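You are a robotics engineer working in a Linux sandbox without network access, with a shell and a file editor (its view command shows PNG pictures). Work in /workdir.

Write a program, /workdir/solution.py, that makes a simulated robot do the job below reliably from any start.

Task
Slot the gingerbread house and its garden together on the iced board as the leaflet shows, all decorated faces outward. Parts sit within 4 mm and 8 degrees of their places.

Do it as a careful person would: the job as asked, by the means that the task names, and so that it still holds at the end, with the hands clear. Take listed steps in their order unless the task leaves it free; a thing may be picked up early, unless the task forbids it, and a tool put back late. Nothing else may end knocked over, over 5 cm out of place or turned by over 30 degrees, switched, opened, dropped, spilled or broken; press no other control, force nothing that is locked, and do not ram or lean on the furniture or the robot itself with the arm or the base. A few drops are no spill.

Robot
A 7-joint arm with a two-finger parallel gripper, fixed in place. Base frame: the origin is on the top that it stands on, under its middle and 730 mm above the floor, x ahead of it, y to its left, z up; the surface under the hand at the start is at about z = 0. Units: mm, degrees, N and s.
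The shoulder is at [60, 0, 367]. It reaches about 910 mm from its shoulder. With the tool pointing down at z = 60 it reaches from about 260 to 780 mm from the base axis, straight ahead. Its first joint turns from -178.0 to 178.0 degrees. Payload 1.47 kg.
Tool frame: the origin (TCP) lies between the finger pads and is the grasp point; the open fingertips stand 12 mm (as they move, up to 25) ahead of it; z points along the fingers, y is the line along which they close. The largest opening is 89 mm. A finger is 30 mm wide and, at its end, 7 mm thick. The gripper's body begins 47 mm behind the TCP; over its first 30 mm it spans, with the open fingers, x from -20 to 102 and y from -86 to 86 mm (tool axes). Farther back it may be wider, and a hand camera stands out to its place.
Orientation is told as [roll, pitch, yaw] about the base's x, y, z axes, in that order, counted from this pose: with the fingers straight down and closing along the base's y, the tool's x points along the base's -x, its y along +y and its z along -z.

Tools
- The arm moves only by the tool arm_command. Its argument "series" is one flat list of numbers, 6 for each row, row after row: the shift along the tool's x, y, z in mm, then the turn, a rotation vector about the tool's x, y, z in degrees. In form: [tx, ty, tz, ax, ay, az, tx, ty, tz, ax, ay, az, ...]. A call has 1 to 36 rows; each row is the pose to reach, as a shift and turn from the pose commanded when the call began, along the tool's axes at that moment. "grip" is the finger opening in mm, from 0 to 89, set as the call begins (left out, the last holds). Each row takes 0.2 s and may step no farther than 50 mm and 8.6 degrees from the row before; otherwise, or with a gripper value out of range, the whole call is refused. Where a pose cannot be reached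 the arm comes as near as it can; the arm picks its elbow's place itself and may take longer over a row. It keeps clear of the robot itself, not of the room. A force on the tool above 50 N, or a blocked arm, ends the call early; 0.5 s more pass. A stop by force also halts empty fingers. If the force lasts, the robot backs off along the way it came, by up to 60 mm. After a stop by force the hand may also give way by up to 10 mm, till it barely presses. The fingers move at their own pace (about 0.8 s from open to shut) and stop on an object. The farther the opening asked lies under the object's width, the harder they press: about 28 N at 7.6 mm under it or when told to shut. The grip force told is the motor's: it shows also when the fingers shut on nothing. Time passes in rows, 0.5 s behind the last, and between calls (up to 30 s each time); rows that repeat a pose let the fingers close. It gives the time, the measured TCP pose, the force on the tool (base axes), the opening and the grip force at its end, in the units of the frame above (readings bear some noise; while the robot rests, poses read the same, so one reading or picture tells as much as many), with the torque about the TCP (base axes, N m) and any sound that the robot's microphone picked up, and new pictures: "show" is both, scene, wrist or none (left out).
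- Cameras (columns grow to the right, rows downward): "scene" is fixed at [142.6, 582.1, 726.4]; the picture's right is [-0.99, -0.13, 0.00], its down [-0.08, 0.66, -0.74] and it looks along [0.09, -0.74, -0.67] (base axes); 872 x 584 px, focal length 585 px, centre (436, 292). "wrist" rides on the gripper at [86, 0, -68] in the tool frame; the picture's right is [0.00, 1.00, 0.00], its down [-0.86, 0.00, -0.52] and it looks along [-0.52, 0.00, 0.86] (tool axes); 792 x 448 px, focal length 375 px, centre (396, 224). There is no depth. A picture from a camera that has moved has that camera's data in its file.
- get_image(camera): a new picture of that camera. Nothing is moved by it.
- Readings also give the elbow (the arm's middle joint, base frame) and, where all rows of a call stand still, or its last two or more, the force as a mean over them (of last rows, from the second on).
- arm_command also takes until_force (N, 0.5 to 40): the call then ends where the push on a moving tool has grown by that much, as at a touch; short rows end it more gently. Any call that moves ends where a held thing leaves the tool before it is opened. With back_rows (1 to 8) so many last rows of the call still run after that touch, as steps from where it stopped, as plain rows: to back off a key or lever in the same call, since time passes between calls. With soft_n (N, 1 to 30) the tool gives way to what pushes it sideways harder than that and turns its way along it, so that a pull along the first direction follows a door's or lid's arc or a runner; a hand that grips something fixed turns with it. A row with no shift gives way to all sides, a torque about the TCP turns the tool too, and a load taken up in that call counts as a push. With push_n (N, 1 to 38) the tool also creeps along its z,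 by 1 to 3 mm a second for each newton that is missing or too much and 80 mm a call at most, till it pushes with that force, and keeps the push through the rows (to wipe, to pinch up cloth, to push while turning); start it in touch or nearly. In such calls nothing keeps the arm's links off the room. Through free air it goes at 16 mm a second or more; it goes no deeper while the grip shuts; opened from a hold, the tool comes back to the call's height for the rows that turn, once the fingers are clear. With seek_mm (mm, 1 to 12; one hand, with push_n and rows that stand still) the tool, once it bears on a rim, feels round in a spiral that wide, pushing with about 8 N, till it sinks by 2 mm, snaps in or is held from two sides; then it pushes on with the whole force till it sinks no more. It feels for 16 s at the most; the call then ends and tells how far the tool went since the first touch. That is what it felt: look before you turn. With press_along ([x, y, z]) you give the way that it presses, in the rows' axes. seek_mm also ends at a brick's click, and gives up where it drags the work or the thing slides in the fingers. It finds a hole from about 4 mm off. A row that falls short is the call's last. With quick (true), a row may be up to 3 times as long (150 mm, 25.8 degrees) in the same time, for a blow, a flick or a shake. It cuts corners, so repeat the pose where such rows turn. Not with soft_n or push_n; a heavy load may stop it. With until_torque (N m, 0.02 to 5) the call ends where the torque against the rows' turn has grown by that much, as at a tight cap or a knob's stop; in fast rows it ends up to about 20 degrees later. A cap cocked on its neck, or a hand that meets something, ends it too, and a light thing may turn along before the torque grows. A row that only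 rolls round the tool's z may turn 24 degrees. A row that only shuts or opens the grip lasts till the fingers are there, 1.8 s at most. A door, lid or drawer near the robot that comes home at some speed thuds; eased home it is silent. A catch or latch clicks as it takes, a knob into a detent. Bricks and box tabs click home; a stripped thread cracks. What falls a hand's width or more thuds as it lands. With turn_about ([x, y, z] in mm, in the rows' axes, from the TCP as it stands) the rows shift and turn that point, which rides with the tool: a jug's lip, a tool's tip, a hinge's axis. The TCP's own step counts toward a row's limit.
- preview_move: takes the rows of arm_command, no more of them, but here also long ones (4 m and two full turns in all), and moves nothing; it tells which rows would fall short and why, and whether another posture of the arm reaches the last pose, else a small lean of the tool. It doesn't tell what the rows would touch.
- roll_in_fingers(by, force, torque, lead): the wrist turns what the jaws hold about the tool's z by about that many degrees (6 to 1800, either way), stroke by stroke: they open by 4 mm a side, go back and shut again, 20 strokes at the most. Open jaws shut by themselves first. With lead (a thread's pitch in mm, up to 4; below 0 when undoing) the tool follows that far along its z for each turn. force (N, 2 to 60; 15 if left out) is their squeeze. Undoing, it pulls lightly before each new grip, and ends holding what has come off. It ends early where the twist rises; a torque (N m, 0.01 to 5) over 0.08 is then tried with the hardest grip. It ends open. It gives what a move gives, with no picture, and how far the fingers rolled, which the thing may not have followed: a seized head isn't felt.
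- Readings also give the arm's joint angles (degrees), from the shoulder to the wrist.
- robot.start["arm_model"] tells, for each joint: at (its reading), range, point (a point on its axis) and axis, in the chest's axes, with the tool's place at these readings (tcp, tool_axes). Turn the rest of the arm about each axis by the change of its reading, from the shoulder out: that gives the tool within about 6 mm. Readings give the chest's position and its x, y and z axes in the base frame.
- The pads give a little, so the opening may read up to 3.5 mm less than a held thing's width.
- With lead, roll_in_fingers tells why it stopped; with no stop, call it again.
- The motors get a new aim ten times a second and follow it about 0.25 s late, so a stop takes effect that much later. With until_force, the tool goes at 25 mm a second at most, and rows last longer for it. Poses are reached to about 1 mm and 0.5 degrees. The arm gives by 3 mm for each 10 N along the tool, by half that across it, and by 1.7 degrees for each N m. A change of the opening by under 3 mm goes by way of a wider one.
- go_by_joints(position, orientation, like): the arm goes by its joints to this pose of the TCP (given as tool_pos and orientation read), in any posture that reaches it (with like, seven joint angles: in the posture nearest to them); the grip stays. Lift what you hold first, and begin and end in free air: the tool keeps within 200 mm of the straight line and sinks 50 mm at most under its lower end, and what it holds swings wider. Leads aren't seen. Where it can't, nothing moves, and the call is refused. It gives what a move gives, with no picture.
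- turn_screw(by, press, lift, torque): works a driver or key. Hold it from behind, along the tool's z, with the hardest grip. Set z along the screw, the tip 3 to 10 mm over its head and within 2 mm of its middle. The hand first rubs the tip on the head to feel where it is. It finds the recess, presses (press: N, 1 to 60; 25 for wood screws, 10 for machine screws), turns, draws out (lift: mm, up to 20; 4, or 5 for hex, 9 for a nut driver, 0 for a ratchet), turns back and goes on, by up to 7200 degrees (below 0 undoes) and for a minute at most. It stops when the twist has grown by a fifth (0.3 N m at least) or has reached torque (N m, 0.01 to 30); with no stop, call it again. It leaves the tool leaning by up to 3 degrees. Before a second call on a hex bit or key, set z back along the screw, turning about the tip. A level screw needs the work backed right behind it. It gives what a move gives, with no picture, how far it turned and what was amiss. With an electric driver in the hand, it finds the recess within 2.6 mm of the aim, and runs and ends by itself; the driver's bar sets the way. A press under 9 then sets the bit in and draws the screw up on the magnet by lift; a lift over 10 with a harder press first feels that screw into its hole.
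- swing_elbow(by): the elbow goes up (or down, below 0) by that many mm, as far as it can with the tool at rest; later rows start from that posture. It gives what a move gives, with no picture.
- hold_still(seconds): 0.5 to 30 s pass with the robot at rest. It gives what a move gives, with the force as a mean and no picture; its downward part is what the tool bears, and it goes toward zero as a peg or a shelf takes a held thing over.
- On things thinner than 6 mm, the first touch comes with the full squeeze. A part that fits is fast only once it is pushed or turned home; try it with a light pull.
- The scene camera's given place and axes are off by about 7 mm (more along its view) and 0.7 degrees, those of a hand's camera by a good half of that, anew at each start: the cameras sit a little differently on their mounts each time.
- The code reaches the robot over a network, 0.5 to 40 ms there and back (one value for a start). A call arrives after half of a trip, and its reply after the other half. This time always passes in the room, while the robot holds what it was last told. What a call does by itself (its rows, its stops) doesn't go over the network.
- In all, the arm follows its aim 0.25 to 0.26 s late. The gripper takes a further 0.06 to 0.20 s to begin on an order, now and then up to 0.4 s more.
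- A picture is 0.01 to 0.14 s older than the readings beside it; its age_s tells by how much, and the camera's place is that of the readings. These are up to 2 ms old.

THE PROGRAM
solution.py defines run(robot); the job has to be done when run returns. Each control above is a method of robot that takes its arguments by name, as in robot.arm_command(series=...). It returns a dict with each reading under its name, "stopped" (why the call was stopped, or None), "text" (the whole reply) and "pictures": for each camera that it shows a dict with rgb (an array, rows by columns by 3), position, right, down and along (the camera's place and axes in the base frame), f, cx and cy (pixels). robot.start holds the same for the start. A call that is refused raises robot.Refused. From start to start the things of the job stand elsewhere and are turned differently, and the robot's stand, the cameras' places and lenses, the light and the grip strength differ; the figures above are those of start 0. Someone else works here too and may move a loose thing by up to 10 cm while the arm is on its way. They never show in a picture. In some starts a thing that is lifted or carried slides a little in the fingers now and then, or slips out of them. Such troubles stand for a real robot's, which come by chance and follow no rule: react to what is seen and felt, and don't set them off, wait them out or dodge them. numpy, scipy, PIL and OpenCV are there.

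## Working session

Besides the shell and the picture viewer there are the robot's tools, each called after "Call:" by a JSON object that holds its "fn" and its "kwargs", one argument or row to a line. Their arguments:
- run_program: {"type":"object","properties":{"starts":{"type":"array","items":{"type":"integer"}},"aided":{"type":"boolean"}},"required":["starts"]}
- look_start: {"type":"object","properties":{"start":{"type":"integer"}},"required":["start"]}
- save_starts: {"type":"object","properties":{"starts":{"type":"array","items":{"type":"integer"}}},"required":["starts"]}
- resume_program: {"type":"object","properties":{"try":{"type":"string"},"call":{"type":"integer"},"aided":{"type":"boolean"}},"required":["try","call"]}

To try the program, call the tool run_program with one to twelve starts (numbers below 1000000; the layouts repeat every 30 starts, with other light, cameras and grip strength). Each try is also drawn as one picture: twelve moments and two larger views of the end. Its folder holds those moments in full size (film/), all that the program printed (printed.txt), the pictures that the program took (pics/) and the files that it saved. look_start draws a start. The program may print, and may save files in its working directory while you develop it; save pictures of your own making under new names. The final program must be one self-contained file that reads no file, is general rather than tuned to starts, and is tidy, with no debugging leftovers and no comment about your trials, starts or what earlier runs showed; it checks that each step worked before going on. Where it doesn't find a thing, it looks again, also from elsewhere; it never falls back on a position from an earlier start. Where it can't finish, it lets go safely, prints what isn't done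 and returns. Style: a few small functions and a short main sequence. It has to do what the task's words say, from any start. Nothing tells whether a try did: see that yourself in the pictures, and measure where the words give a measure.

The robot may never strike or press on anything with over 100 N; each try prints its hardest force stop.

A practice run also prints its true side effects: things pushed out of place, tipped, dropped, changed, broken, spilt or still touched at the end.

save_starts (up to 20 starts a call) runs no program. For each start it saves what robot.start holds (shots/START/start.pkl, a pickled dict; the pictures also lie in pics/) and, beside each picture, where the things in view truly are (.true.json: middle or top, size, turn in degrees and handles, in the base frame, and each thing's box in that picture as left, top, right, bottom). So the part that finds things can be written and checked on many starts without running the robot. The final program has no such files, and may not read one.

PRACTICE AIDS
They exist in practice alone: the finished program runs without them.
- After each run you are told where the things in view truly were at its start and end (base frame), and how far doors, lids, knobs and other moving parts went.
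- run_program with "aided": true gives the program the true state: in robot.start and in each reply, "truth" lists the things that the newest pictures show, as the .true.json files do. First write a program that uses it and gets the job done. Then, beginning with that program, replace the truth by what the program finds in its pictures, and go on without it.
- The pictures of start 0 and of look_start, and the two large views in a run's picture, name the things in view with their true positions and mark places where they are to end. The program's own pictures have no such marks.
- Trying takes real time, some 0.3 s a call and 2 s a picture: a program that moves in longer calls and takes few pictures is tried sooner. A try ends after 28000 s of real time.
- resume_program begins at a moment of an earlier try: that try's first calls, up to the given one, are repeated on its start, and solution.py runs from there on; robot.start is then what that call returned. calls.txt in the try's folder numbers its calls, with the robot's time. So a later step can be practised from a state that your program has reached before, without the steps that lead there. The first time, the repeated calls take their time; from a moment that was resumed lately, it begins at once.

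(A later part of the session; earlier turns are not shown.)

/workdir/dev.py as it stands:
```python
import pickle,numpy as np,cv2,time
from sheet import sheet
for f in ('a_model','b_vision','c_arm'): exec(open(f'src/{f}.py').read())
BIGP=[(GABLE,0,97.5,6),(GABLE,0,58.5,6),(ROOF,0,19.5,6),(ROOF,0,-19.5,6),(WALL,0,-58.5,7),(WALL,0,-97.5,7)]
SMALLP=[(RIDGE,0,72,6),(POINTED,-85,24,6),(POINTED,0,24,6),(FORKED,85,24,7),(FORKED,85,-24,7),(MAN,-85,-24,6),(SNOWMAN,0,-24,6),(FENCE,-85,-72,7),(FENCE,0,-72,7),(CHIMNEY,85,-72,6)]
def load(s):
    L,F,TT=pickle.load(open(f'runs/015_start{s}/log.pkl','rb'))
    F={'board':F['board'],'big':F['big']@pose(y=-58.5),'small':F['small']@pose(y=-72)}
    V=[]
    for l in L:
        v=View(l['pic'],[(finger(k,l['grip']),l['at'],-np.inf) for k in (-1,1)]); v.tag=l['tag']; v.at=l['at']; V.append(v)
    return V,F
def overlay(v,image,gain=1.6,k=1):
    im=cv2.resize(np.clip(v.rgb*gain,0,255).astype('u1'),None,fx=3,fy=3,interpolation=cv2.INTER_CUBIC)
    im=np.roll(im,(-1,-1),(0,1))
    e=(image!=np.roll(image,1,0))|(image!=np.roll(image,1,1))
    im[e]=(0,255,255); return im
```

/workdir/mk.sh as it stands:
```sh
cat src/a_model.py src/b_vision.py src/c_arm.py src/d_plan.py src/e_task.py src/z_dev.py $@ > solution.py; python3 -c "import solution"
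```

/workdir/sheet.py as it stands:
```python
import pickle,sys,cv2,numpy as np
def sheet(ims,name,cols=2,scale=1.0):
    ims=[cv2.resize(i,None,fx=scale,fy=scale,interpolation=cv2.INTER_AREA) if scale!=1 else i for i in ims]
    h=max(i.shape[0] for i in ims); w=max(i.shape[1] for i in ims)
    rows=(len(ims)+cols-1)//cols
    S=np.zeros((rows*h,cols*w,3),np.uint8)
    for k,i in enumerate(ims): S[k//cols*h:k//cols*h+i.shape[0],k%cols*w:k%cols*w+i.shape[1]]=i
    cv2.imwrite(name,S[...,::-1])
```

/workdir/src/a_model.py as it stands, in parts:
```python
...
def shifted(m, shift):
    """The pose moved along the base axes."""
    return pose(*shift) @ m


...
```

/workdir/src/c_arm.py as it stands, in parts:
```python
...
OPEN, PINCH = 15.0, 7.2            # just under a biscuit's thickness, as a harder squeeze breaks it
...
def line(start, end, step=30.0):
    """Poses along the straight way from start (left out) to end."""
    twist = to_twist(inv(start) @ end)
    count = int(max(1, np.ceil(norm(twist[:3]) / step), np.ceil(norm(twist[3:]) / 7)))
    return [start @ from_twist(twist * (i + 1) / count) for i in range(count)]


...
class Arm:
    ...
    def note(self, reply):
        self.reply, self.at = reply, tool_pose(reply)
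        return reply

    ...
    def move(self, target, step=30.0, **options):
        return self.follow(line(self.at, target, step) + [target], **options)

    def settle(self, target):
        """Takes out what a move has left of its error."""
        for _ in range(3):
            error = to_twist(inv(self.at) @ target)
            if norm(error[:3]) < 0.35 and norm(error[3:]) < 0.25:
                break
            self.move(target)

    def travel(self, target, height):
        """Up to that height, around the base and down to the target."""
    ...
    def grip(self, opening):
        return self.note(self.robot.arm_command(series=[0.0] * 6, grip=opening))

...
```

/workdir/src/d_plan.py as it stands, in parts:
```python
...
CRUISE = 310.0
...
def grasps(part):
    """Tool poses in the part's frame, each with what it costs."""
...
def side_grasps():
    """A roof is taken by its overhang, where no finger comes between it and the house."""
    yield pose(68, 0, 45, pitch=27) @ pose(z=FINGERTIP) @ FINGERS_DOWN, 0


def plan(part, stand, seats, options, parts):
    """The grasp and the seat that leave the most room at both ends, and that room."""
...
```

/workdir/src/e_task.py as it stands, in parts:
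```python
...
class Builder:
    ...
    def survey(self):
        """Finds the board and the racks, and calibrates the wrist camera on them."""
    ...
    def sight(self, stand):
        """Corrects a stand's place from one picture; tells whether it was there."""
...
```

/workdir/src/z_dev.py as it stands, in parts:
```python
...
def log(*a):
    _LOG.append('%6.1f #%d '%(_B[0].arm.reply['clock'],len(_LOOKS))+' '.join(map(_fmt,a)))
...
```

```bash
cd /workdir; cut -c1-150 runs/016_start19/log.txt | grep -v pinch; grep -h pinch runs/016_start*/log.txt | awk '{printf "%s/%s ",$4,$5}'
```

```text
   3.3 #0   SHORT clock: 3.3 tool_pos: [319.5, -187.4, 406.8] orientation: [0.0, 12.4, 44.1] contact_force: [0.6, 0.7, 0.4] ft_torque: [0.0, -0.01, -0
  56.1 #9 survey [-0.37 -1.74 -2.10 0.27 0.15 0.14] [0.94 0.87 0.91]
  56.1 #9 left wall room 15 lean -0.00
  67.5 #10   sight large rack 0.70 [0.48 -0.13 -0.06]
  76.0 #10   grasp [0.08 0.34 -0.30 0.20 0.30 0.10]
  80.0 #11   lifted 7.90 2.20 None
  86.7 #12   sight board 1.00 [0.15 0.10 -0.02]
  89.7 #13   sight board 1.00 [0.22 -0.26 0.09]
  89.7 #13   carried 7.90 2.90
  99.0 #13   insert [-0.12 -0.17 0.00] [-0.90 0.00 -0.20] stopped in row 11: the force on the tool changed by as much as was asked; the commanded pose
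 103.5 #14   sight board 0.98 [0.11 0.21 0.01]
 103.5 #14   placed 0.95
 103.5 #14 right wall room 9.00 lean -0.00
 111.8 #15   sight large rack 0.83 [-0.28 0.01 0.00]
 126.3 #15   grasp [-0.57 0.33 0.70 0.30 -0.10 0.10]
 130.2 #16   lifted 8.00 4.40 None
 137.0 #17   sight board 0.82 [-0.56 0.16 -0.15]
 140.0 #18   sight board 0.80 [0.61 0.07 0.08]
 140.0 #18   carried 8.00 4.40
 146.6 #18   insert [0.03 -0.32 -0.30] [1.10 0.30 0.40] stopped in row 12: the force on the tool changed by as much as was asked; the commanded pose n
 150.9 #19   sight board 0.96 [0.17 0.37 0.01]
 150.9 #19   placed 0.98
 150.9 #19 window gable room 15 lean -0.00
 159.0 #20   sight large rack 0.91 [0.12 0.46 -0.07]
 173.3 #20   grasp [0.16 0.18 0.40 -0.10 -0.20 -0.27]
 177.3 #21   lifted 8.00 4.80 None
 187.1 #22   sight board 0.98 [-0.43 -0.84 -0.10]
 189.3 #23   sight board 0.96 [0.24 0.43 0.00]
 189.3 #23   carried 8.00 4.40
 205.9 #23   insert [-0.23 0.51 -0.50] [-1.00 0.20 0.10] stopped in row 9: the force on the tool changed by as much as was asked; the commanded pose n
 210.2 #24   sight board 0.98 [0.22 -0.17 -0.01]
 210.2 #24   placed 0.96
 210.2 #24 door gable room 15 lean -0.00
 220.4 #25   sight large rack 0.97 [0.55 -0.26 0.03]
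 235.3 #25   grasp [0.01 -0.16 0.00 0.00 0.20 -0.03]
 239.3 #26   lifted 8.00 5.00 None
 243.6 #27   sight board 0.86 [-0.42 0.05 -0.06]
 245.7 #28   sight board 0.68 [-0.12 -0.10 0.11]
 245.7 #28   carried 8.00 4.90
 262.0 #28   insert [-0.62 0.03 0.00] [-0.80 -0.60 -0.50] stopped in row 8: the force on the tool changed by as much as was asked; the commanded pose 
 266.7 #29   sight board 0.73 [-0.22 0.02 -0.12]
 266.7 #29   placed 1.00
 266.7 #29 ridge room 15 lean 20.00
 275.0 #30   sight small rack 0.86 [0.26 -0.11 0.11]
 306.9 #30   grasp [-0.39 -0.10 0.17 -0.09 0.20 -0.31]
 310.9 #31   lifted 7.90 4.60 None
 317.0 #32   sight board 0.93 [0.02 0.32 0.00]
 319.2 #33   sight board 0.97 [0.02 0.17 -0.02]
 319.2 #33   carried 7.90 4.30
 330.4 #33   insert [0.79 -0.20 -1.80] [0.40 0.30 -0.30] None
 334.9 #34   sight board 0.90 [0.49 0.17 -0.04]
 334.9 #34   placed 0.58
 334.9 #34 right roof room 4.36 lean 27.00
 343.7 #35   sight large rack 0.97 [-0.34 -0.06 0.01]
 367.0 #35   grasp [0.20 -0.02 -0.26 -0.11 0.20 -0.38]
 371.2 #36   lifted 7.80 4.50 None
 377.8 #36   HEARD heard: thud
 378.5 #37   sight board 0.76 [-0.23 -0.06 -0.21]
 381.3 #38   sight board 0.53 [0.09 -0.61 -0.38]
 381.3 #38   carried 6.30 0.10
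 391.2 #38   insert [-1.00 -0.06 -1.12] [-0.20 -0.30 -1.10] None
 398.4 #39   sight board 0.58 [-0.35 -0.58 0.11]
 398.4 #39   placed 0.09
 398.4 #39 left roof room 11.10 lean -10.00
 409.0 #40   sight large rack 0.98 [-0.30 -0.14 -0.00]
 417.4 #40   grasp [-0.17 0.17 0.05 -0.20 0.00 -0.03]
 421.4 #41   lifted 7.90 3.50 None
 431.8 #42   sight large rack 1.00 [-0.06 0.21 0.03]
 434.5 #43   sight large rack 1.00 [-0.21 0.11 -0.04]
 434.5 #43   carried 7.90 3.30
 444.2 #43   insert [-0.71 0.37 0.10] [0.00 0.40 0.40] stopped in row 13: the force on the tool changed by as much as was asked; the commanded pose no
 448.7 #44   sight large rack 0.91 [0.10 -0.21 0.18]
 448.7 #44   placed 0.77
 448.7 #44 left roof room 2.53 lean 27.00
 460.6 #45   sight large rack 0.95 [0.85 0.06 -0.18]
 473.4 #45   grasp [0.59 0.16 -0.40 0.26 -0.30 -0.12]
 477.3 #46   lifted 7.90 4.50 None
 484.2 #47   sight board 0.83 [0.49 -0.06 -0.04]
 487.3 #48   sight board 0.75 [0.07 0.01 0.34]
 487.3 #48   carried 8.30 5.20
 495.1 #48   insert [-9.66 -0.01 9.47] [-0.50 0.40 -0.10] stopped in row 4: the force on the tool changed by as much as was asked; the commanded pose 
7.90/4.00 8.20/1.30 7.90/0.10 8.00/0.00 8.10/4.00 7.90/1.60 8.00/0.00 8.00/2.50 8.00/0.20 8.10/0.00 8.00/2.10 8.10/0.10 8.00/2.40 7.90/0.20 8.10/0.00 8.00/4.40 8.00/0.60 8.10/0.00 8.00/2.30 8.10/0.00 8.30/1.20 7.90/0.00 7.80/4.40 8.10/0.30 8.00/3.50 8.10/0.50 8.10/0.10 8.00/0.00 7.90/4.40 8.10/3.40 7.90/3.10 8.10/0.60 8.10/0.60 8.20/0.10 8.00/3.60 7.80/1.10 8.00/0.10 8.00/0.00 8.00/4.50 8.10/0.30 8.10/2.70 7.80/0.00 8.00/4.90 8.10/0.80 7.90/2.20 7.90/0.90 8.00/0.10 7.90/0.00 7.90/2.20 8.10/0.20 7.90/0.00 8.00/0.90 8.10/0.60 8.30/0.10 7.90/4.70 8.00/0.70 8.10/0.10 7.80/0.00 8.00/2.40 7.90/1.50 7.70/0.10 8.00/0.00 7.80/4.50 7.90/3.50 7.90/0.40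 8.00/0.00 7.90/4.30 7.70/3.70 7.80/1.10 8.00/0.60 8.30/0.10 8.10/4.10 7.70/1.50 7.90/0.00 7.90/2.20 8.00/0.20 8.10/0.10 7.80/3.00 7.90/0.70 8.00/2.30 7.80/0.00 8.30/1.60 7.90/1.90 7.90/3.40 
```

View /workdir/runs/016_start19/film.png

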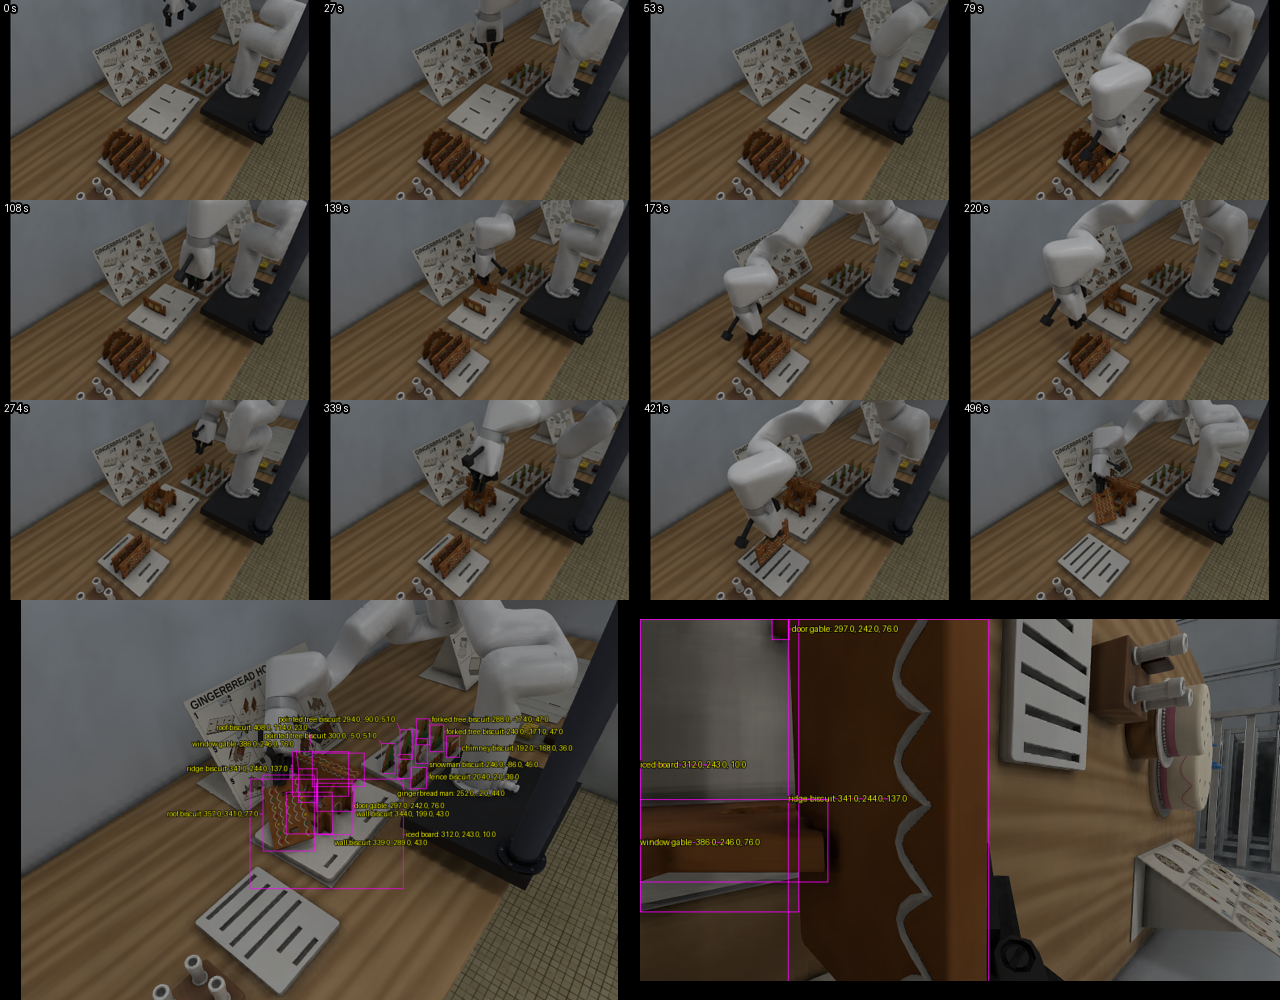

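```bash
cd /workdir; tail -4 runs/016_start17/log.txt | cut -c1-330; tail -3 runs/016_start26/log.txt| cut -c1-130; cat > src/x_grip.py <<'E'

def _run(robot):
    b=Builder(robot); b.survey(); arm=b.arm; rng=np.random.default_rng(int(abs(robot.start['joint angles'][0])*100))
    for idx,g in ((5,next(side_grasps())[0]),(6,next(side_grasps())[0]),(2,None)):
        part=b.parts[idx]; stand=part.stand
        if g is None: g=plan(part,b.board,[part.goal],grasps(part),b.parts)[0]
        arm.grip(OPEN)
        arm.travel(shifted(stand.place@part.seat@g,[0,0,100]),CRUISE); b.sight(stand)
        t=stand.place@part.seat@g
        arm.move(t,5,until_force=4); arm.settle(t); out=[]
        for k in range(18):
            arm.grip(12+rng.uniform(0,3)); first=(7.2,7.2,8.2)[k%3]
            r1=arm.grip(first); r2=arm.grip(first-3.05); r3=arm.note(robot.hold_still(seconds=.5))
            out.append('%.1f:%.1f>%.1f>%.1f'%(first,r1['grip_force'],r2['grip_force'],r3['grip_force']))
            if r3['grip_width']<6.5 or 'crash' in r2['text']: out.append('BROKE %.1f'%r3['grip_width']); break
        log('GRIP',part.name,r3['grip_width'],' '.join(out))
        arm.grip(OPEN); arm.move(shifted(arm.at,[0,0,100]),10)
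E
sh mk.sh src/x_grip.py
```

```text
  74.7 #12   sight board 1.00 [0.11 0.19 0.03]
  77.6 #13   sight board 1.00 [-0.04 -0.47 -0.02]
  77.6 #13   carried 8.10 3.20
  85.9 #13   insert [-0.27 -0.30 7.50] [0.00 0.00 -1.80] stopped in row 7: the force on the tool changed by as much as was asked; the commanded pose now lies on the row's line, as far along as the tool got
 271.1 #28   sight board 0.72 [1.55 0.45 0.39]
 271.1 #28   carried 7.90 2.70
 283.6 #28   insert [-0.09 0.67 26.90] [0.60 0.60 -0.10] stopped in row 27: the force on the tool changed by as much as was asked;
```

Call:
{"fn": "run_program", "kwargs": {
  "starts": [19,14,26]
}}

```text
start 19: the program ran to its end; ended at 196 s after 140 calls; force stops 0; side effects: ginger roof1 broken; ginger back broken; picture: runs/017_start19/film.png
truly, at the start (base frame, mm): iced board middle [312.0, 243.0, 10.0], turned -87.0 degrees; ridge biscuit middle [342.0, -93.0, 36.0], turned -94.0 degrees; door gable middle [289.0, 549.0, 63.0], turned -90.0 degrees; window gable middle [328.0, 549.0, 63.0], turned -90.0 degrees; chimney biscuit middle [192.0, -167.0, 36.0], turned -94.0 degrees; gingerbread man middle [252.0, -1.0, 44.0], turned -94.0 degrees; snowman biscuit middle [246.0, -86.0, 45.0], turned -94.0 degrees; wall biscuit middle [133.0, 548.0, 43.0], turned -90.0 degrees; roof biscuit middle [211.0, 549.0, 56.0], turned -90.0 degrees; forked tree biscuit middle [240.0, -171.0, 47.0], turned -94.0 degrees; pointed tree biscuit middle [300.0, -5.0, 51.0], turned -94.0 degrees; fence biscuit middle [204.0, 2.0, 30.0], turned -94.0 degrees; wall biscuit middle [172.0, 549.0, 43.0], turned -90.0 degrees; roof biscuit middle [250.0, 549.0, 56.0], turned -90.0 degrees; forked tree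 biscuit middle [288.0, -174.0, 47.0], turned -94.0 degrees; pointed tree biscuit middle [294.0, -89.0, 51.0], turned -94.0 degrees
truly, at the end (base frame, mm): iced board middle [312.0, 243.0, 10.0], turned -87.0 degrees; ridge biscuit middle [342.0, -93.0, 36.0], turned -94.0 degrees; door gable middle [285.0, 549.0, 63.0], turned -90.0 degrees; window gable middle [5650.0, 7950.0, -60673.0], turned -90.0 degrees; chimney biscuit middle [192.0, -167.0, 36.0], turned -94.0 degrees; gingerbread man middle [252.0, -1.0, 44.0], turned -94.0 degrees; snowman biscuit middle [246.0, -86.0, 45.0], turned -94.0 degrees; wall biscuit middle [133.0, 548.0, 43.0], turned -90.0 degrees; roof biscuit middle [2650.0, 7950.0, -60680.0], turned -90.0 degrees; forked tree biscuit middle [240.0, -171.0, 47.0], turned -94.0 degrees; pointed tree biscuit middle [300.0, -5.0, 51.0], turned -94.0 degrees; fence biscuit middle [204.0, 2.0, 30.0], turned -94.0 degrees; wall biscuit middle [172.0, 549.0, 43.0], turned -90.0 degrees; roof biscuit middle [250.0, 549.0, 56.0], turned -90.0 degrees; forked tree biscuit middle [288.0, -174.0, 47.0], turned -94.0 degrees; pointed tree biscuit middle [294.0, -89.0, 51.0], turned -94.0 degrees
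clock 196.3 last:  192.2 #12 GRIP window gable 8.60 7.2:1.6>20.9>20.5 BROKE 8.6

start 14: the program ran to its end; ended at 324 s after 273 calls; force stops 0; side effects: none; picture: runs/017_start14/film.png
truly, at the start (base frame, mm): iced board middle [241.0, 220.0, 10.0], turned -91.0 degrees; ridge biscuit middle [395.0, -92.0, 36.0], turned -90.0 degrees; door gable middle [386.0, 526.0, 63.0], turned -98.0 degrees; window gable middle [425.0, 520.0, 63.0], turned -98.0 degrees; chimney biscuit middle [250.0, -176.0, 36.0], turned -90.0 degrees; gingerbread man middle [299.0, -7.0, 44.0], turned -90.0 degrees; snowman biscuit middle [299.0, -92.0, 45.0], turned -90.0 degrees; wall biscuit middle [232.0, 548.0, 43.0], turned -98.0 degrees; roof biscuit middle [309.0, 537.0, 56.0], turned -98.0 degrees; forked tree biscuit middle [298.0, -177.0, 47.0], turned -90.0 degrees; pointed tree biscuit middle [347.0, -7.0, 51.0], turned -90.0 degrees; fence biscuit middle [251.0, -6.0, 30.0], turned -90.0 degrees; wall biscuit middle [270.0, 542.0, 43.0], turned -98.0 degrees; roof biscuit middle [347.0, 531.0, 56.0], turned -98.0 degrees; forked tree biscuit middle [346.0, -177.0, 47.0], turned -90.0 degrees; pointed tree biscuit middle [347.0, -92.0, 51.0], turned -90.0 degrees
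truly, at the end (base frame, mm): iced board middle [241.0, 220.0, 10.0], turned -91.0 degrees; ridge biscuit middle [395.0, -92.0, 36.0], turned -90.0 degrees; door gable middle [386.0, 526.0, 63.0], turned -98.0 degrees; window gable middle [425.0, 520.0, 63.0], turned -98.0 degrees; chimney biscuit middle [250.0, -176.0, 36.0], turned -90.0 degrees; gingerbread man middle [299.0, -7.0, 44.0], turned -90.0 degrees; snowman biscuit middle [299.0, -92.0, 45.0], turned -90.0 degrees; wall biscuit middle [232.0, 548.0, 43.0], turned -98.0 degrees; roof biscuit middle [309.0, 536.0, 56.0], turned -98.0 degrees; pointed tree biscuit middle [347.0, -7.0, 51.0], turned -90.0 degrees; fence biscuit middle [251.0, -6.0, 30.0], turned -90.0 degrees; wall biscuit middle [270.0, 542.0, 43.0], turned -98.0 degrees; roof biscuit middle [348.0, 530.0, 56.0], turned -98.0 degrees; pointed tree biscuit middle [347.0, -92.0, 51.0], turned -90.0 degrees; fence biscuit middle [251.0, -91.0, 30.0], turned -90.0 degrees; large biscuit holder middle [328.0, 534.0, 9.0], turned -98.0 degrees
clock 323.8 last:  320.1 #12 GRIP window gable 8.10 7.2:0.9>15.3>15.1 7.2:0.9>8.1>8.8 8.2:0.5>16.2>15.4 7.2:2.4>10.1>10.4 7.2:0.3>15.8>16.1 8.2:1.2>15.5>16.1 7.2:1.2>15

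start 26: the program ran to its end; ended at 271 s after 207 calls; force stops 0; side effects: ginger roof2 broken; picture: runs/017_start26/film.png
truly, at the start (base frame, mm): iced board middle [291.0, -261.0, 10.0], turned -86.0 degrees; ridge biscuit middle [285.0, -595.0, 36.0], turned -74.0 degrees; door gable middle [387.0, 64.0, 63.0], turned -86.0 degrees; window gable middle [425.0, 67.0, 63.0], turned -86.0 degrees; chimney biscuit middle [170.0, -716.0, 36.0], turned -74.0 degrees; gingerbread man middle [170.0, -540.0, 44.0], turned -74.0 degrees; snowman biscuit middle [193.0, -621.0, 45.0], turned -74.0 degrees; wall biscuit middle [231.0, 53.0, 43.0], turned -86.0 degrees; roof biscuit middle [309.0, 59.0, 56.0], turned -86.0 degrees; forked tree biscuit middle [216.0, -703.0, 47.0], turned -74.0 degrees; pointed tree biscuit middle [216.0, -527.0, 51.0], turned -74.0 degrees; fence biscuit middle [123.0, -553.0, 30.0], turned -74.0 degrees; wall biscuit middle [270.0, 56.0, 43.0], turned -86.0 degrees; roof biscuit middle [348.0, 61.0, 56.0], turned -86.0 degrees; forked tree biscuit middle [262.0, -690.0, 47.0], turned -74.0 degrees; pointed tree biscuit middle [239.0, -608.0, 51.0], turned -74.0 degrees
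truly, at the end (base frame, mm): iced board middle [291.0, -261.0, 10.0], turned -86.0 degrees; ridge biscuit middle [285.0, -595.0, 36.0], turned -74.0 degrees; door gable middle [385.0, 64.0, 63.0], turned -85.0 degrees; window gable middle [425.0, 67.0, 63.0], turned -85.0 degrees; chimney biscuit middle [170.0, -716.0, 36.0], turned -74.0 degrees; gingerbread man middle [170.0, -540.0, 44.0], turned -74.0 degrees; snowman biscuit middle [193.0, -621.0, 45.0], turned -74.0 degrees; wall biscuit middle [230.0, 52.0, 43.0], turned -86.0 degrees; roof biscuit middle [307.0, 58.0, 56.0], turned -85.0 degrees; forked tree biscuit middle [216.0, -703.0, 47.0], turned -74.0 degrees; pointed tree biscuit middle [216.0, -527.0, 51.0], turned -74.0 degrees; fence biscuit middle [123.0, -553.0, 30.0], turned -74.0 degrees; wall biscuit middle [269.0, 55.0, 43.0], turned -86.0 degrees; roof biscuit middle [3650.0, 7450.0, -60680.0], turned -86.0 degrees; forked tree biscuit middle [262.0, -690.0, 47.0], turned -74.0 degrees; pointed tree biscuit middle [239.0, -608.0, 51.0], turned -74.0 degrees
clock 271.1 last:  267.4 #12 GRIP window gable 7.80 7.2:1.1>20.7>20.7 7.2:1.7>21.3>21.1 8.2:1.6>20.8>21.2 7.2:1.5>12.9>12.1 7.2:1.0>20.5>20.9 8.2:2.4>21.6>20.7 7.2:1.1>
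```

```bash
cd /workdir; grep -h GRIP runs/017_start*/log.txt | sed -E 's/>[0-9.]+( |$)/ /g'; ls runs/01[0-4]*/printed.txt; head -c 1500 runs/014_start17/printed.txt; echo; head -c 1500 runs/013_start17/printed.txt
```

```text
 140.5 #10 GRIP right roof 7.80 7.2:0.7>7.4 7.2:0.9>15.8 8.2:0.0>5.7 7.2:15.1>15.8 7.2:1.6>15.8 8.2:0.1>5.1 7.2:2.4>10.0 7.2:0.6>15.3 8.2:0.1>6.4 7.2:0.7>15.2 7.2:1.9>16.3 8.2:0.1>6.0 7.2:1.5>7.5 7.2:1.0>15.9 8.2:0.1>16.6 7.2:2.0>15.7 7.2:2.0>16.0 8.2:0.0>15.6 
 229.5 #11 GRIP left roof 8.00 7.2:1.8>9.4 7.2:1.0>15.4 8.2:0.1>16.3 7.2:2.1>10.1 7.2:1.1>10.0 8.2:1.3>5.6 7.2:0.5>15.4 7.2:2.2>16.0 8.2:0.0>13.5 7.2:1.8>15.6 7.2:1.4>9.9 8.2:1.1>16.0 7.2:2.0>15.2 7.2:2.2>15.7 8.2:0.0>6.2 7.2:0.5>15.3 7.2:1.3>9.8 8.2:1.1>15.7 
 320.1 #12 GRIP window gable 8.10 7.2:0.9>15.3 7.2:0.9>8.1 8.2:0.5>16.2 7.2:2.4>10.1 7.2:0.3>15.8 8.2:1.2>15.5 7.2:1.2>15.7 7.2:1.4>15.5 8.2:0.1>6.3 7.2:0.6>15.4 7.2:1.2>15.8 8.2:0.0>6.9 7.2:0.8>15.6 7.2:0.7>16.0 8.2:0.0>6.3 7.2:0.8>15.7 7.2:1.0>16.2 8.2:1.0>15.7 
 151.7 #10 GRIP right roof 8.00 7.2:3.5>10.6 7.2:1.7>20.4 8.2:0.1>17.8 7.2:2.3>20.8 7.2:3.0>21.0 8.2:0.1>9.2 7.2:1.5>21.0 7.2:2.9>21.2 8.2:0.1>21.8 7.2:3.0>13.0 7.2:2.2>19.8 8.2:0.1>20.5 7.2:2.9>20.6 7.2:1.5>12.6 8.2:0.1>9.9 7.2:0.7>12.8 7.2:1.3>12.9 8.2:0.1>9.1 
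 171.5 #11 GRIP left roof 8.50 7.2:3.8>22.3 BROKE 8.5
 192.2 #12 GRIP window gable 8.60 7.2:1.6>20.9 BROKE 8.6
  81.8 #10 GRIP right roof 4.00 7.2:3.8>0.0 BROKE 4.0
 172.1 #11 GRIP left roof 8.10 7.2:0.1>20.2 7.2:1.8>10.3 8.2:1.8>20.2 7.2:1.8>10.1 7.2:2.1>20.8 8.2:0.0>21.3 7.2:2.8>21.4 7.2:1.4>9.7 8.2:0.1>6.5 7.2:1.0>20.3 7.2:3.1>21.5 8.2:0.0>8.6 7.2:1.6>9.6 7.2:2.1>20.6 8.2:0.0>19.3 7.2:2.9>21.1 7.2:3.1>11.1 8.2:1.2>20.6 
 267.4 #12 GRIP window gable 7.80 7.2:1.1>20.7 7.2:1.7>21.3 8.2:1.6>20.8 7.2:1.5>12.9 7.2:1.0>20.5 8.2:2.4>21.6 7.2:1.1>13.0 7.2:1.5>20.8 8.2:2.4>21.2 7.2:1.7>21.0 7.2:2.3>21.0 8.2:0.0>8.2 7.2:0.7>21.1 7.2:1.8>20.3 8.2:0.1>8.3 7.2:0.7>10.5 7.2:1.3>13.1 8.2:1.2>20.8 
runs/010_start13/printed.txt
runs/010_start17/printed.txt
runs/011_start17/printed.txt
runs/011_start47/printed.txt
runs/012_start107/printed.txt
runs/012_start137/printed.txt
runs/012_start167/printed.txt
runs/012_start17/printed.txt
runs/012_start77/printed.txt
runs/013_start17/printed.txt
runs/014_start17/printed.txt
260 90  | z62 l0 - | z85 l0 - | z110 l0 - | z62 l20 - | z62 l-20 177 | z90 l20 - | z90 l-20 -
260 270  | z62 l0 - | z85 l0 - | z110 l0 - | z62 l20 - | z62 l-20 - | z90 l20 - | z90 l-20 -
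230 90  | z62 l0 162 | z85 l0 153 | z110 l0 153 | z62 l20 148 | z62 l-20 198 | z90 l20 154 | z90 l-20 162
230 270  | z62 l0 162 | z85 l0 157 | z110 l0 153 | z62 l20 152 | z62 l-20 198 | z90 l20 154 | z90 l-20 161
200 90  | z62 l0 197 | z85 l0 162 | z110 l0 161 | z62 l20 198 | z62 l-20 199 | z90 l20 161 | z90 l-20 162
200 270  | z62 l0 196 | z85 l0 162 | z110 l0 160 | z62 l20 197 | z62 l-20 198 | z90 l20 160 | z90 l-20 162
100 90  | z62 l0 196 | z85 l0 192* | z110 l0 203 | z62 l20 198 | z62 l-20 198 | z90 l20 160 | z90 l-20 214*
100 270  | z62 l0 196 | z85 l0 191* | z110 l0 203 | z62 l20 198 | z62 l-20 198 | z90 l20 161 | z90 l-20 216
50 90  | z62 l0 196 | z85 l0 217* | z110 l0 232 | z62 l20 198 | z62 l-20 200 | z90 l20 191 | z90 l-20 221*
50 270  | z62 l0 196 | z85 l0 217* | z110 l0 231* | z62 l20 198 | z62 l-20 203 | z90 l20 170 | z90 l-20 221*
25 90  | z62 l0 196 | z85 l0 223* | z110 l0 236 | z62 l20 198 | z62 l-20 203 | z90 l20 195 | z90 l-20 216*
25 270  | z62 l0 196 | z85 l0 223* | z110 l0 236 | z62 l20 198 | z62 l-20 204 | z90 l20 195 | z90 l-20 217*
0 90  | z62 l0 199 | z85 l0 225* | z110 l0 238 | z62 l20 200 | z62 l-20 198 | z90 l20 208 | z90 l-20 205*
0 270  | z62 l0 199 | z85 l0 225* | z110 l0 236 | z62 l20 199 | z62 l-20 199 | z90 l20 208 | z90 l-20 205*
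-50 90  | z62 l0 196 | z85 
every row is in reach
300 90 std [44, -19, 9, 135, 3, 64, 141]  | z60 xNone  | z85 xNone  | z110 xNone 
300 270 std [53, -19, 0, 136, 0, 63, -37]  | z60 xNone  | z85 xNone  | z110 xNone 
270 90 std [40, -24, 9, 140, 4, 64, 137]  | z60 xNone  | z85 xNone  | z110 xNone 
270 270 std [53, -24, -2, 140, -1, 64, -39]  | z60 xNone  | z85 xNone  | z110 xNone 
240 90 std [42, -29, 4, 143, 2, 65, 136]  | z60 xNone  | z85 xNone  | z110 xNone 
240 270 std [48, -28, -1, 143, 0, 65, -42]  | z60 xNone  | z85 xNone  | z110 xNone 
200 90 std [39, -35, 3, 148, 2, 67, 131]  | z60 x204.0 , 12, 13, 14, 15, 16, 17, 18, 19, 20, 21, 22, 23, 24, 25, 26, 27, 28,  | z85 x192.0 , 15, 16, 17, 18, 19, 20, 21, 22, 23, 24, 25, 26, 27, 28, 29, 30, 31,  | z110 x188.0 , 16, 17, 18, 19, 20, 21, 22, 23, 24, 25, 26, 27, 28, 29, 30, 31, 32, 
200 90 flip [-14, -7, 52, 121, -174, -63, -55]  | z60 x204.0 , 12, 13, 14, 15, 16, 17, 18, 19, 20, 21, 22, 23, 24, 25, 26, 27, 28,  | z85 x192.0 , 15, 16, 17, 18, 19, 20, 21, 22, 23, 24, 25, 26, 27, 28, 29, 30, 31,  | z110 x188.0 , 16, 17, 18, 19, 20, 21, 22, 23, 24, 25, 26, 27, 28, 29, 30, 31, 32, 
200 270 std [42, -35, 0, 148, 0, 67, -48]  | z60 x204.0 , 12, 13, 14, 15, 16, 17, 18, 19, 20, 21, 22, 23, 24, 25, 26, 27, 28,  | z85 x192.0 , 15, 16, 17, 18, 19, 20, 21, 22, 23, 24, 25, 26, 27, 28, 29, 30, 31,  | z110 x184.0 , 17, 18, 19, 20, 21, 22, 23, 24, 25, 26, 27, 28, 29, 30, 31, 32, 33, 
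200 270 flip [-8, -6, 47, 121, -175, -63, 126]  | z60 x204.0 , 12, 13, 14, 15, 16, 17, 1
```

```bash
cd /workdir; for f in runs/010_start17 runs/011_start17 runs/012_start17 runs/012_start77; do echo == $f; ls $f | tr '\n' ' '; wc $f/printed.txt; head -c 1100 $f/printed.txt; done
```

```text
== runs/010_start17
calls.txt film film.png pics printed.txt solution.py  13 170 958 runs/010_start17/printed.txt
shut 18.4
wall biscuit 7 10.9>8.1 0.8N | 10.9>8.1 16.6N | 18.4>8.2 2.3N | 18.2>7.9 16.9N
wall biscuit 6.5 11.6>7.8 2.1N | 12.1>7.7 1.8N | 17.9>7.9 4.3N | 17.8>7.9 4.4N
wall biscuit 6 11.5>8.1 4.8N | 11.7>8.0 5.0N | 17.5>7.8 4.7N | 17.7>8.4 5.2N
wall biscuit 5.5 11.6>8.2 5.4N | 11.6>7.9 4.9N | 17.6>7.9 4.9N | 17.9>7.7 4.9N
wall biscuit 5 11.6>8.2 17.6N | 11.0>7.6 5.9N | 17.6>8.0 6.2N | 17.4>8.1 6.8N
wall biscuit 4.5 11.5>7.9 18.7N | 11.3>8.0 18.4N | 18.4>8.2 9.0N | 17.3>8.0 18.1N
roof biscuit 7 11.2>8.0 2.9N | 12.1>7.8 17.7N | 17.7>7.9 2.0N | 17.8>7.8 16.9N
roof biscuit 6.5 11.6>7.9 17.4N | 11.8>8.1 3.3N | 18.1>8.1 4.3N | 18.0>8.4 5.0N
roof biscuit 6 11.8>7.9 4.5N | 12.1>8.2 4.7N | 17.7>8.2 4.9N | 18.0>7.6 4.5N
roof biscuit 5.5 12.0>8.1 7.1N | 11.5>8.3 5.4N | 18.1>8.1 4.6N | 17.9>8.2 5.2N
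roof biscuit 5 11.8>7.8 17.7N | 11.5>7.8 9.0N | 17.7>8.2 9.1N | 17.5>7.9 9.2N
roof biscuit 4.5 11.6>8.1 17.4N | 11.6>7.9 8.9N | 17.5>7.9 18.8N | 17.6>8.3 8.7N
== runs/011_start17
calls.txt film film.png pics printed.txt solution.py  110 1149 5159 runs/011_start17/printed.txt
shut 18.4
go [579.3 341.7 170. ] [   0.     0.  -135.2] -> [576.9, 343.6, 174.9] [0.1, -0.1, -135.0] [32.8, 38.6, 1.1, 88.0, -0.9, 53.5, -10.8] None [-0.3, 1.1, 0.8] 18.1 []
G wall 28.0 5.2 move 28.1 8.0 18.1 2.7 8.0 17.6 
clock: 17.4
tool_pos: [579.4, 341.7, 85.2]
orientation: [0.0, 0.0, -135.2]
contact_force: [0.2, -1.4, 1.1]
ft_torque: [-0.04, 0.01, 0.0]
grip_width: 8.0
grip_force: 18.1
joint angles: [32.3, 47.8, 1.2, 88.2, -1.3, 44.0, -10.6]
elbow: [272.2, 133.8, 527.6]
joints allow a turn about the tool's z of: [210.0, -190.0]
chest position: [-0.1, -0.1, 366.9]
chest axes: [[1.0, 0.0, 0.0], [0.0, 1.0, 0.0], [0.0, 0.0, 1.0]]
G wall 28.0 5.8 multi 28.1 7.8 17.7 2.7 7.8 17.7 
G wall 14.0 5.8 move 14.5 7.9 17.3 2.5 7.9 17.4 
G wall 28.0 7.0 move 28.4 8.0 2.9 2.6 8.0 3.0 
G wall 14.0 5.2 multi 14.0 8.1 17.8 2.3 8.1 18.0 
G wall 14.0 5.8 multi 14.2 7.9 17.0 2.5 7.9 17.6 
G wall 28.0 7.0 multi 28.3 8.2 3.0 2.5 8.2 2.6 
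G wall 28.0 7.0 move 28.1 8.0 2.7 2.5 8.0 2.1 
G wall 28.0 5.8 multi 28.0 7.8 4.5 2.6 7.8 4.1 
G wall 28.0 6.4 move 27.7 7.7 5.0 2.5 7.7 5.0 
G wall 28.0 6.4 one 27.9 8== runs/012_start17
calls.txt film film.png grip.pkl pics printed.txt solution.py 0 0 0 runs/012_start17/printed.txt
== runs/012_start77
calls.txt film film.png grip.pkl pics printed.txt solution.py 0 0 0 runs/012_start77/printed.txt
```

```bash
cd /workdir; ls runs/016_start19/pics | grep png | tr '\n' ' ' | cut -c1-300; cat > rd.py <<'E'
exec(open('dev.py').read())
import glob,os
def looks(run):
    L=pickle.load(open(f'runs/{run}/looks.pkl','rb'))
    for cam in ('wrist','scene'):
        fs=sorted(glob.glob(f'runs/{run}/pics/*_{cam}.png'),key=lambda f:int(os.path.basename(f).split('_')[0]))[1:]
        for l,f in zip([l for l in L if cam in l['pic']],fs): l['pic'][cam]['file']=f
    return [None]+L
def img(l,cam='wrist'): return cv2.imread(l['pic'][cam]['file'])[...,::-1]
def bright(i,g=1.6): return np.clip(i*g,0,255).astype('u1')
E
python3 -c "
exec(open('rd.py').read())
L=looks('016_start19'); M=looks('016_start13')
sheet([bright(img(l)) for l in (L[35],L[36],L[46],L[47],M[36],M[37])],'v/a.png',2,.8)"
```

```text
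000_scene.png 000_wrist.png 004_wrist.png 007_wrist.png 009_wrist.png 011_wrist.png 019_wrist.png 024_wrist.png 029_wrist.png 034_wrist.png 039_wrist.png 044_wrist.png 056_wrist.png 059_wrist.png 061_wrist.png 073_wrist.png 077_wrist.png 094_wrist.png 097_wrist.png 100_wrist.png 108_wrist.png 112_wr
```

View /workdir/v/a.png

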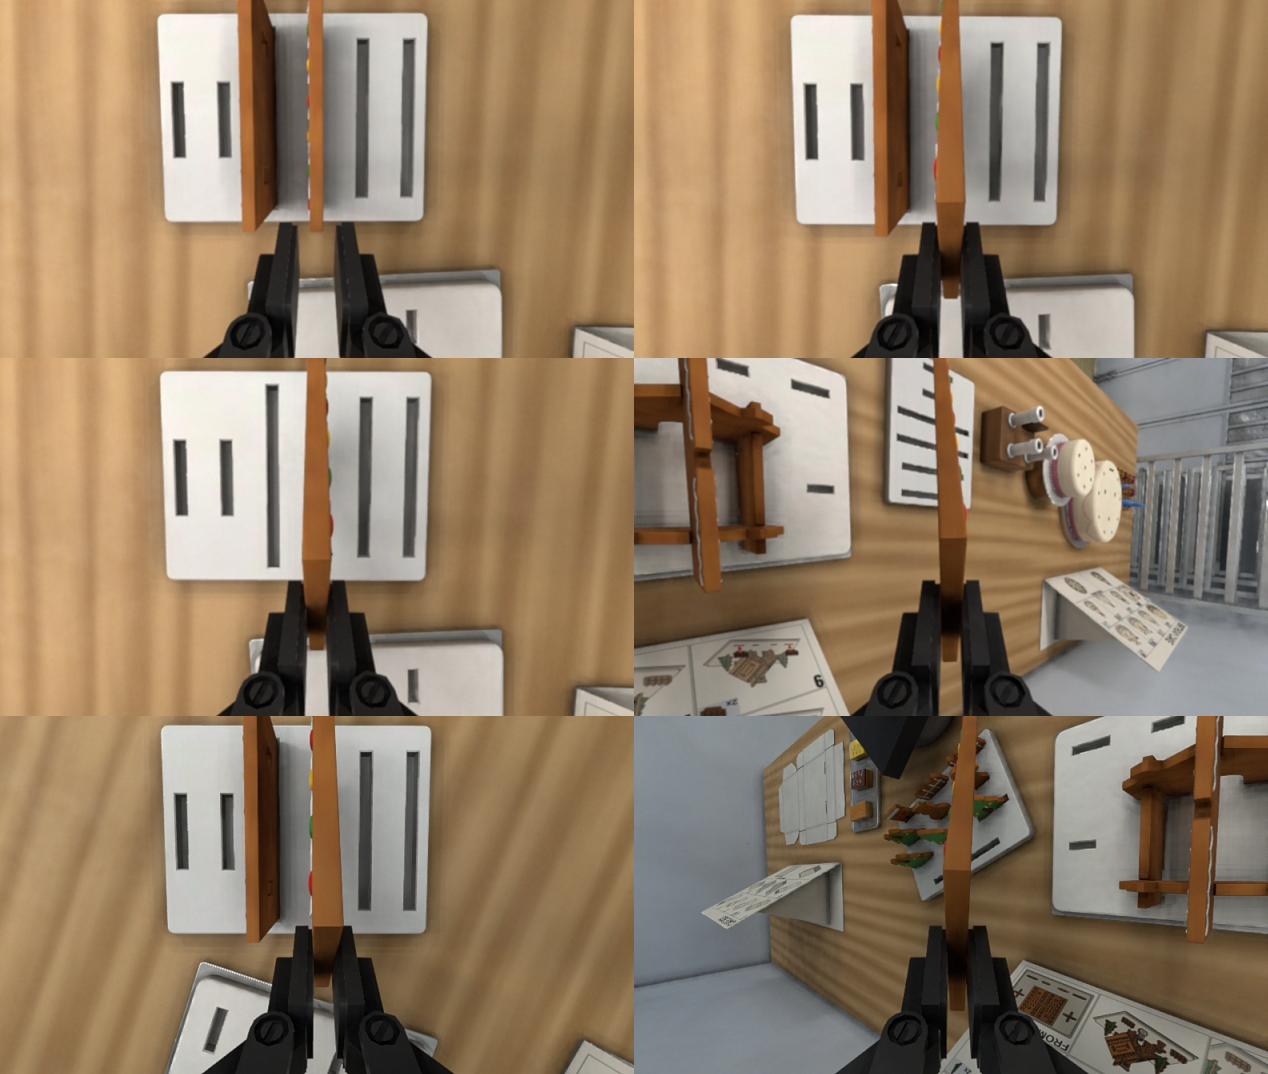

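```bash
cd /workdir; tail -25 runs/012_start17/solution.py; python3 - <<'E'
import pickle,glob,numpy as np,cv2
A=[]
for f in sorted(glob.glob('runs/012_start*/grip.pkl')):
    D=pickle.load(open(f,'rb')); print(f,len(D),D[:3])
E
```

```text
    big=fit(T,BIG,'door gable')
    a.jgo([520,250,300],pitched(225),[30,0,0,120,0,60,-15])
    D=[]
    r=robot.arm_command(series=[0.]*18,grip=0); D.append(('shut',0,0,0,r['grip_width'],r['grip_force'],0,False))
    rng=np.random.default_rng(0)
    def trial(name,pre,ask):
        r0=robot.arm_command(series=[0.]*6,grip=pre)
        r=robot.arm_command(series=[0.]*6,grip=ask)
        crash='crash' in r['text'] or 'crash' in r0['text']
        D.append((name,pre,ask,r0['grip_width'],r['grip_width'],r['grip_force'],r['clock']-r0['clock'],crash,r['contact_force']))
        return crash
    for i in range(24): trial('air',14.,[5.5,6.,6.5,7.][i%4])
    todo=[float(round(x,1)) for x in np.arange(4.6,8.3,.2) for _ in range(10)]
    rng.shuffle(todo)
    for name,rack,lay,k,dx,top,depth in [('wall biscuit',big,BIG,1,0,78,18),('roof biscuit',big,BIG,1,0,106,20),('door gable',big,BIG,0,0,120,32),('window gable',big,BIG,0,0,120,32),('roof biscuit',big,BIG,0,0,106,20),('wall biscuit',big,BIG,0,0,78,18)]:
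        o,yaw=rack; x,y=lay[name][k]
        p=o+Rz(yaw)@[x+dx,y,top-depth+25]
        az=np.degrees(np.arctan2(p[1],p[0]-60))
        ty=min((yaw,yaw+180),key=lambda v:abs((v-az)%360-180)); R=pitched(ty)
        a.go(p*[1,1,0]+[0,0,170],R,grip=18); a.go(p+[0,0,25],R,step=20); a.fine(p+[0,0,25],R,.8); a.go(p,R,step=10); a.fine(p,R,.8)
        while todo:
            if trial(name+str(k),14.,todo.pop()): break
        robot.arm_command(series=[0.]*6,grip=18); a.go(p*[1,1,0]+[0,0,170],R)
        if not todo: break
    pickle.dump(D,open('grip.pkl','wb'))
runs/012_start107/grip.pkl 215 [('shut', 0, 0, 0, 0.0, 22.5, 0, False), ('air', 14.0, 5.5, 14.1, 6.0, 0.1, 0.8999999999999995, False, [-0.1, 0.2, 0.4]), ('air', 14.0, 6.0, 14.0, 5.9, 0.0, 1.1999999999999993, False, [-0.1, 0.4, -0.1])]
runs/012_start137/grip.pkl 215 [('shut', 0, 0, 0, 0.0, 22.4, 0, False), ('air', 14.0, 5.5, 13.9, 6.0, 0.1, 1.1000000000000005, False, [-0.5, -0.3, -0.2]), ('air', 14.0, 6.0, 13.6, 5.8, 0.0, 1.0, False, [0.2, -0.9, 0.6])]
runs/012_start167/grip.pkl 215 [('shut', 0, 0, 0, 0.0, 22.8, 0, False), ('air', 14.0, 5.5, 14.1, 6.1, 0.2, 0.9000000000000004, False, [0.0, -0.1, -0.3]), ('air', 14.0, 6.0, 14.2, 6.0, 0.0, 1.200000000000001, False, [-0.5, 0.7, 0.2])]
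runs/012_start17/grip.pkl 215 [('shut', 0, 0, 0, 0.1, 18.5, 0, False), ('air', 14.0, 5.5, 13.8, 6.1, 0.0, 1.0999999999999996, False, [0.3, 0.1, 0.4]), ('air', 14.0, 6.0, 13.9, 6.0, 0.0, 0.9000000000000004, False, [0.6, -0.9, -0.4])]
runs/012_start77/grip.pkl 215 [('shut', 0, 0, 0, 0.1, 22.9, 0, False), ('air', 14.0, 5.5, 14.0, 5.9, 0.0, 0.9000000000000004, False, [0.6, -0.1, -0.3]), ('air', 14.0, 6.0, 14.2, 6.2, 0.0, 0.9000000000000004, False, [0.3, 1.0, -0.8])]
```

```bash
cd /workdir; python3 - <<'E'
import pickle,glob,numpy as np,cv2
im=np.full((900,1500,3),255,'u1'); cols=[(255,0,0),(0,160,0),(0,0,255),(200,0,200),(0,150,200)]
X=lambda a:int(60+(a-4.4)/4*1400); Y=lambda f:int(860-f*35)
for a in np.arange(4.6,8.3,.2): cv2.putText(im,'%.1f'%a,(X(a)-12,890),0,.5,(0,0,0))
for f in range(0,25,2): cv2.putText(im,str(f),(5,Y(f)),0,.5,(0,0,0)); cv2.line(im,(40,Y(f)),(1500,Y(f)),(230,230,230))
rng=np.random.default_rng(0)
for k,f in enumerate(sorted(glob.glob('runs/012_start*/grip.pkl'))):
    for d in pickle.load(open(f,'rb')):
        if d[0] in('air','shut'): continue
        cv2.circle(im,(X(d[2]+(k-2)*.025)+int(rng.uniform(-3,3)),Y(d[5])),6 if d[7] else 3,cols[k],1 if d[7] else -1)
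cv2.imwrite('v/a.png',im)
D=pickle.load(open('runs/012_start107/grip.pkl','rb'))
print([(d[2],d[4],round(d[6],1)) for d in D if d[0]=='air'])
print([(d[2],d[3],d[5],round(d[6],1)) for d in D if d[0]!='air' and 4.9<d[2]<5.9])
E
```

```text
[(5.5, 6.0, 0.9), (6.0, 5.9, 1.2), (6.5, 5.7, 0.9), (7.0, 7.8, 0.9), (5.5, 5.8, 1.0), (6.0, 5.5, 0.9), (6.5, 7.2, 0.9), (7.0, 6.5, 1.0), (5.5, 4.9, 0.9), (6.0, 5.0, 1.1), (6.5, 6.8, 0.9), (7.0, 7.7, 1.0), (5.5, 5.1, 1.1), (6.0, 6.2, 0.9), (6.5, 6.3, 0.9), (7.0, 7.0, 1.0), (5.5, 5.5, 0.9), (6.0, 5.0, 1.0), (6.5, 6.4, 0.9), (7.0, 7.3, 0.9), (5.5, 6.5, 0.9), (6.0, 6.8, 1.0), (6.5, 7.1, 0.9), (7.0, 6.6, 0.9)]
[(5.2, 13.9, 9.0, 0.9), (5.0, 13.7, 0.2, 1.5), (5.6, 14.3, 8.7, 0.9), (5.8, 13.8, 18.4, 0.9), (5.2, 14.5, 10.5, 1.9), (5.6, 13.9, 22.1, 0.9), (5.4, 14.4, 10.7, 1.5), (5.6, 13.5, 7.7, 1.5), (5.2, 13.7, 21.5, 1.0), (5.8, 14.3, 8.7, 0.9), (5.4, 13.9, 11.5, 1.9), (5.6, 14.1, 11.3, 1.6), (5.0, 13.9, 22.0, 0.9), (5.8, 14.1, 8.5, 1.5), (5.4, 14.1, 21.3, 1.1), (5.8, 13.8, 8.1, 1.5), (5.0, 14.0, 14.2, 1.6), (5.0, 14.2, 13.5, 1.6), (5.8, 14.2, 7.2, 1.7), (5.8, 13.9, 21.9, 0.9), (5.0, 14.2, 22.3, 0.9), (5.4, 14.1, 20.7, 1.2), (5.4, 13.4, 21.2, 1.0), (5.4, 13.7, 21.6, 1.0), (5.0, 14.0, 22.7, 0.9), (5.8, 13.9, 21.9, 0.9), (5.6, 14.1, 21.4, 1.0), (5.0, 13.5, 20.8, 1.1), (5.2, 14.1, 8.6, 1.2), (5.0, 14.2, 21.5, 0.9), (5.6, 13.9, 20.9, 1.1), (5.6, 14.1, 20.8, 1.0), (5.2, 13.5, 20.7, 1.1), (5.0, 14.1, 9.7, 0.9), (5.6, 14.0, 8.0, 1.0), (5.2, 13.5, 21.9, 1.1), (5.4, 14.0, 20.8, 1.1), (5.4, 13.8, 21.1, 1.0), (5.2, 13.6, 21.6, 1.1), (5.8, 14.0, 21.3, 1.0), (5.0, 13.8, 20.9, 1.0), (5.8, 14.1, 21.6, 0.9), (5.2, 13.9, 21.8, 1.0), (5.4, 14.2, 21.2, 1.2), (5.4, 13.5, 22.0, 1.0), (5.6, 13.8, 22.1, 1.0), (5.6, 13.6, 21.3, 0.9), (5.8, 13.9, 20.7, 1.3), (5.2, 13.9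, 9.1, 0.9), (5.2, 13.9, 21.7, 1.2)]
```

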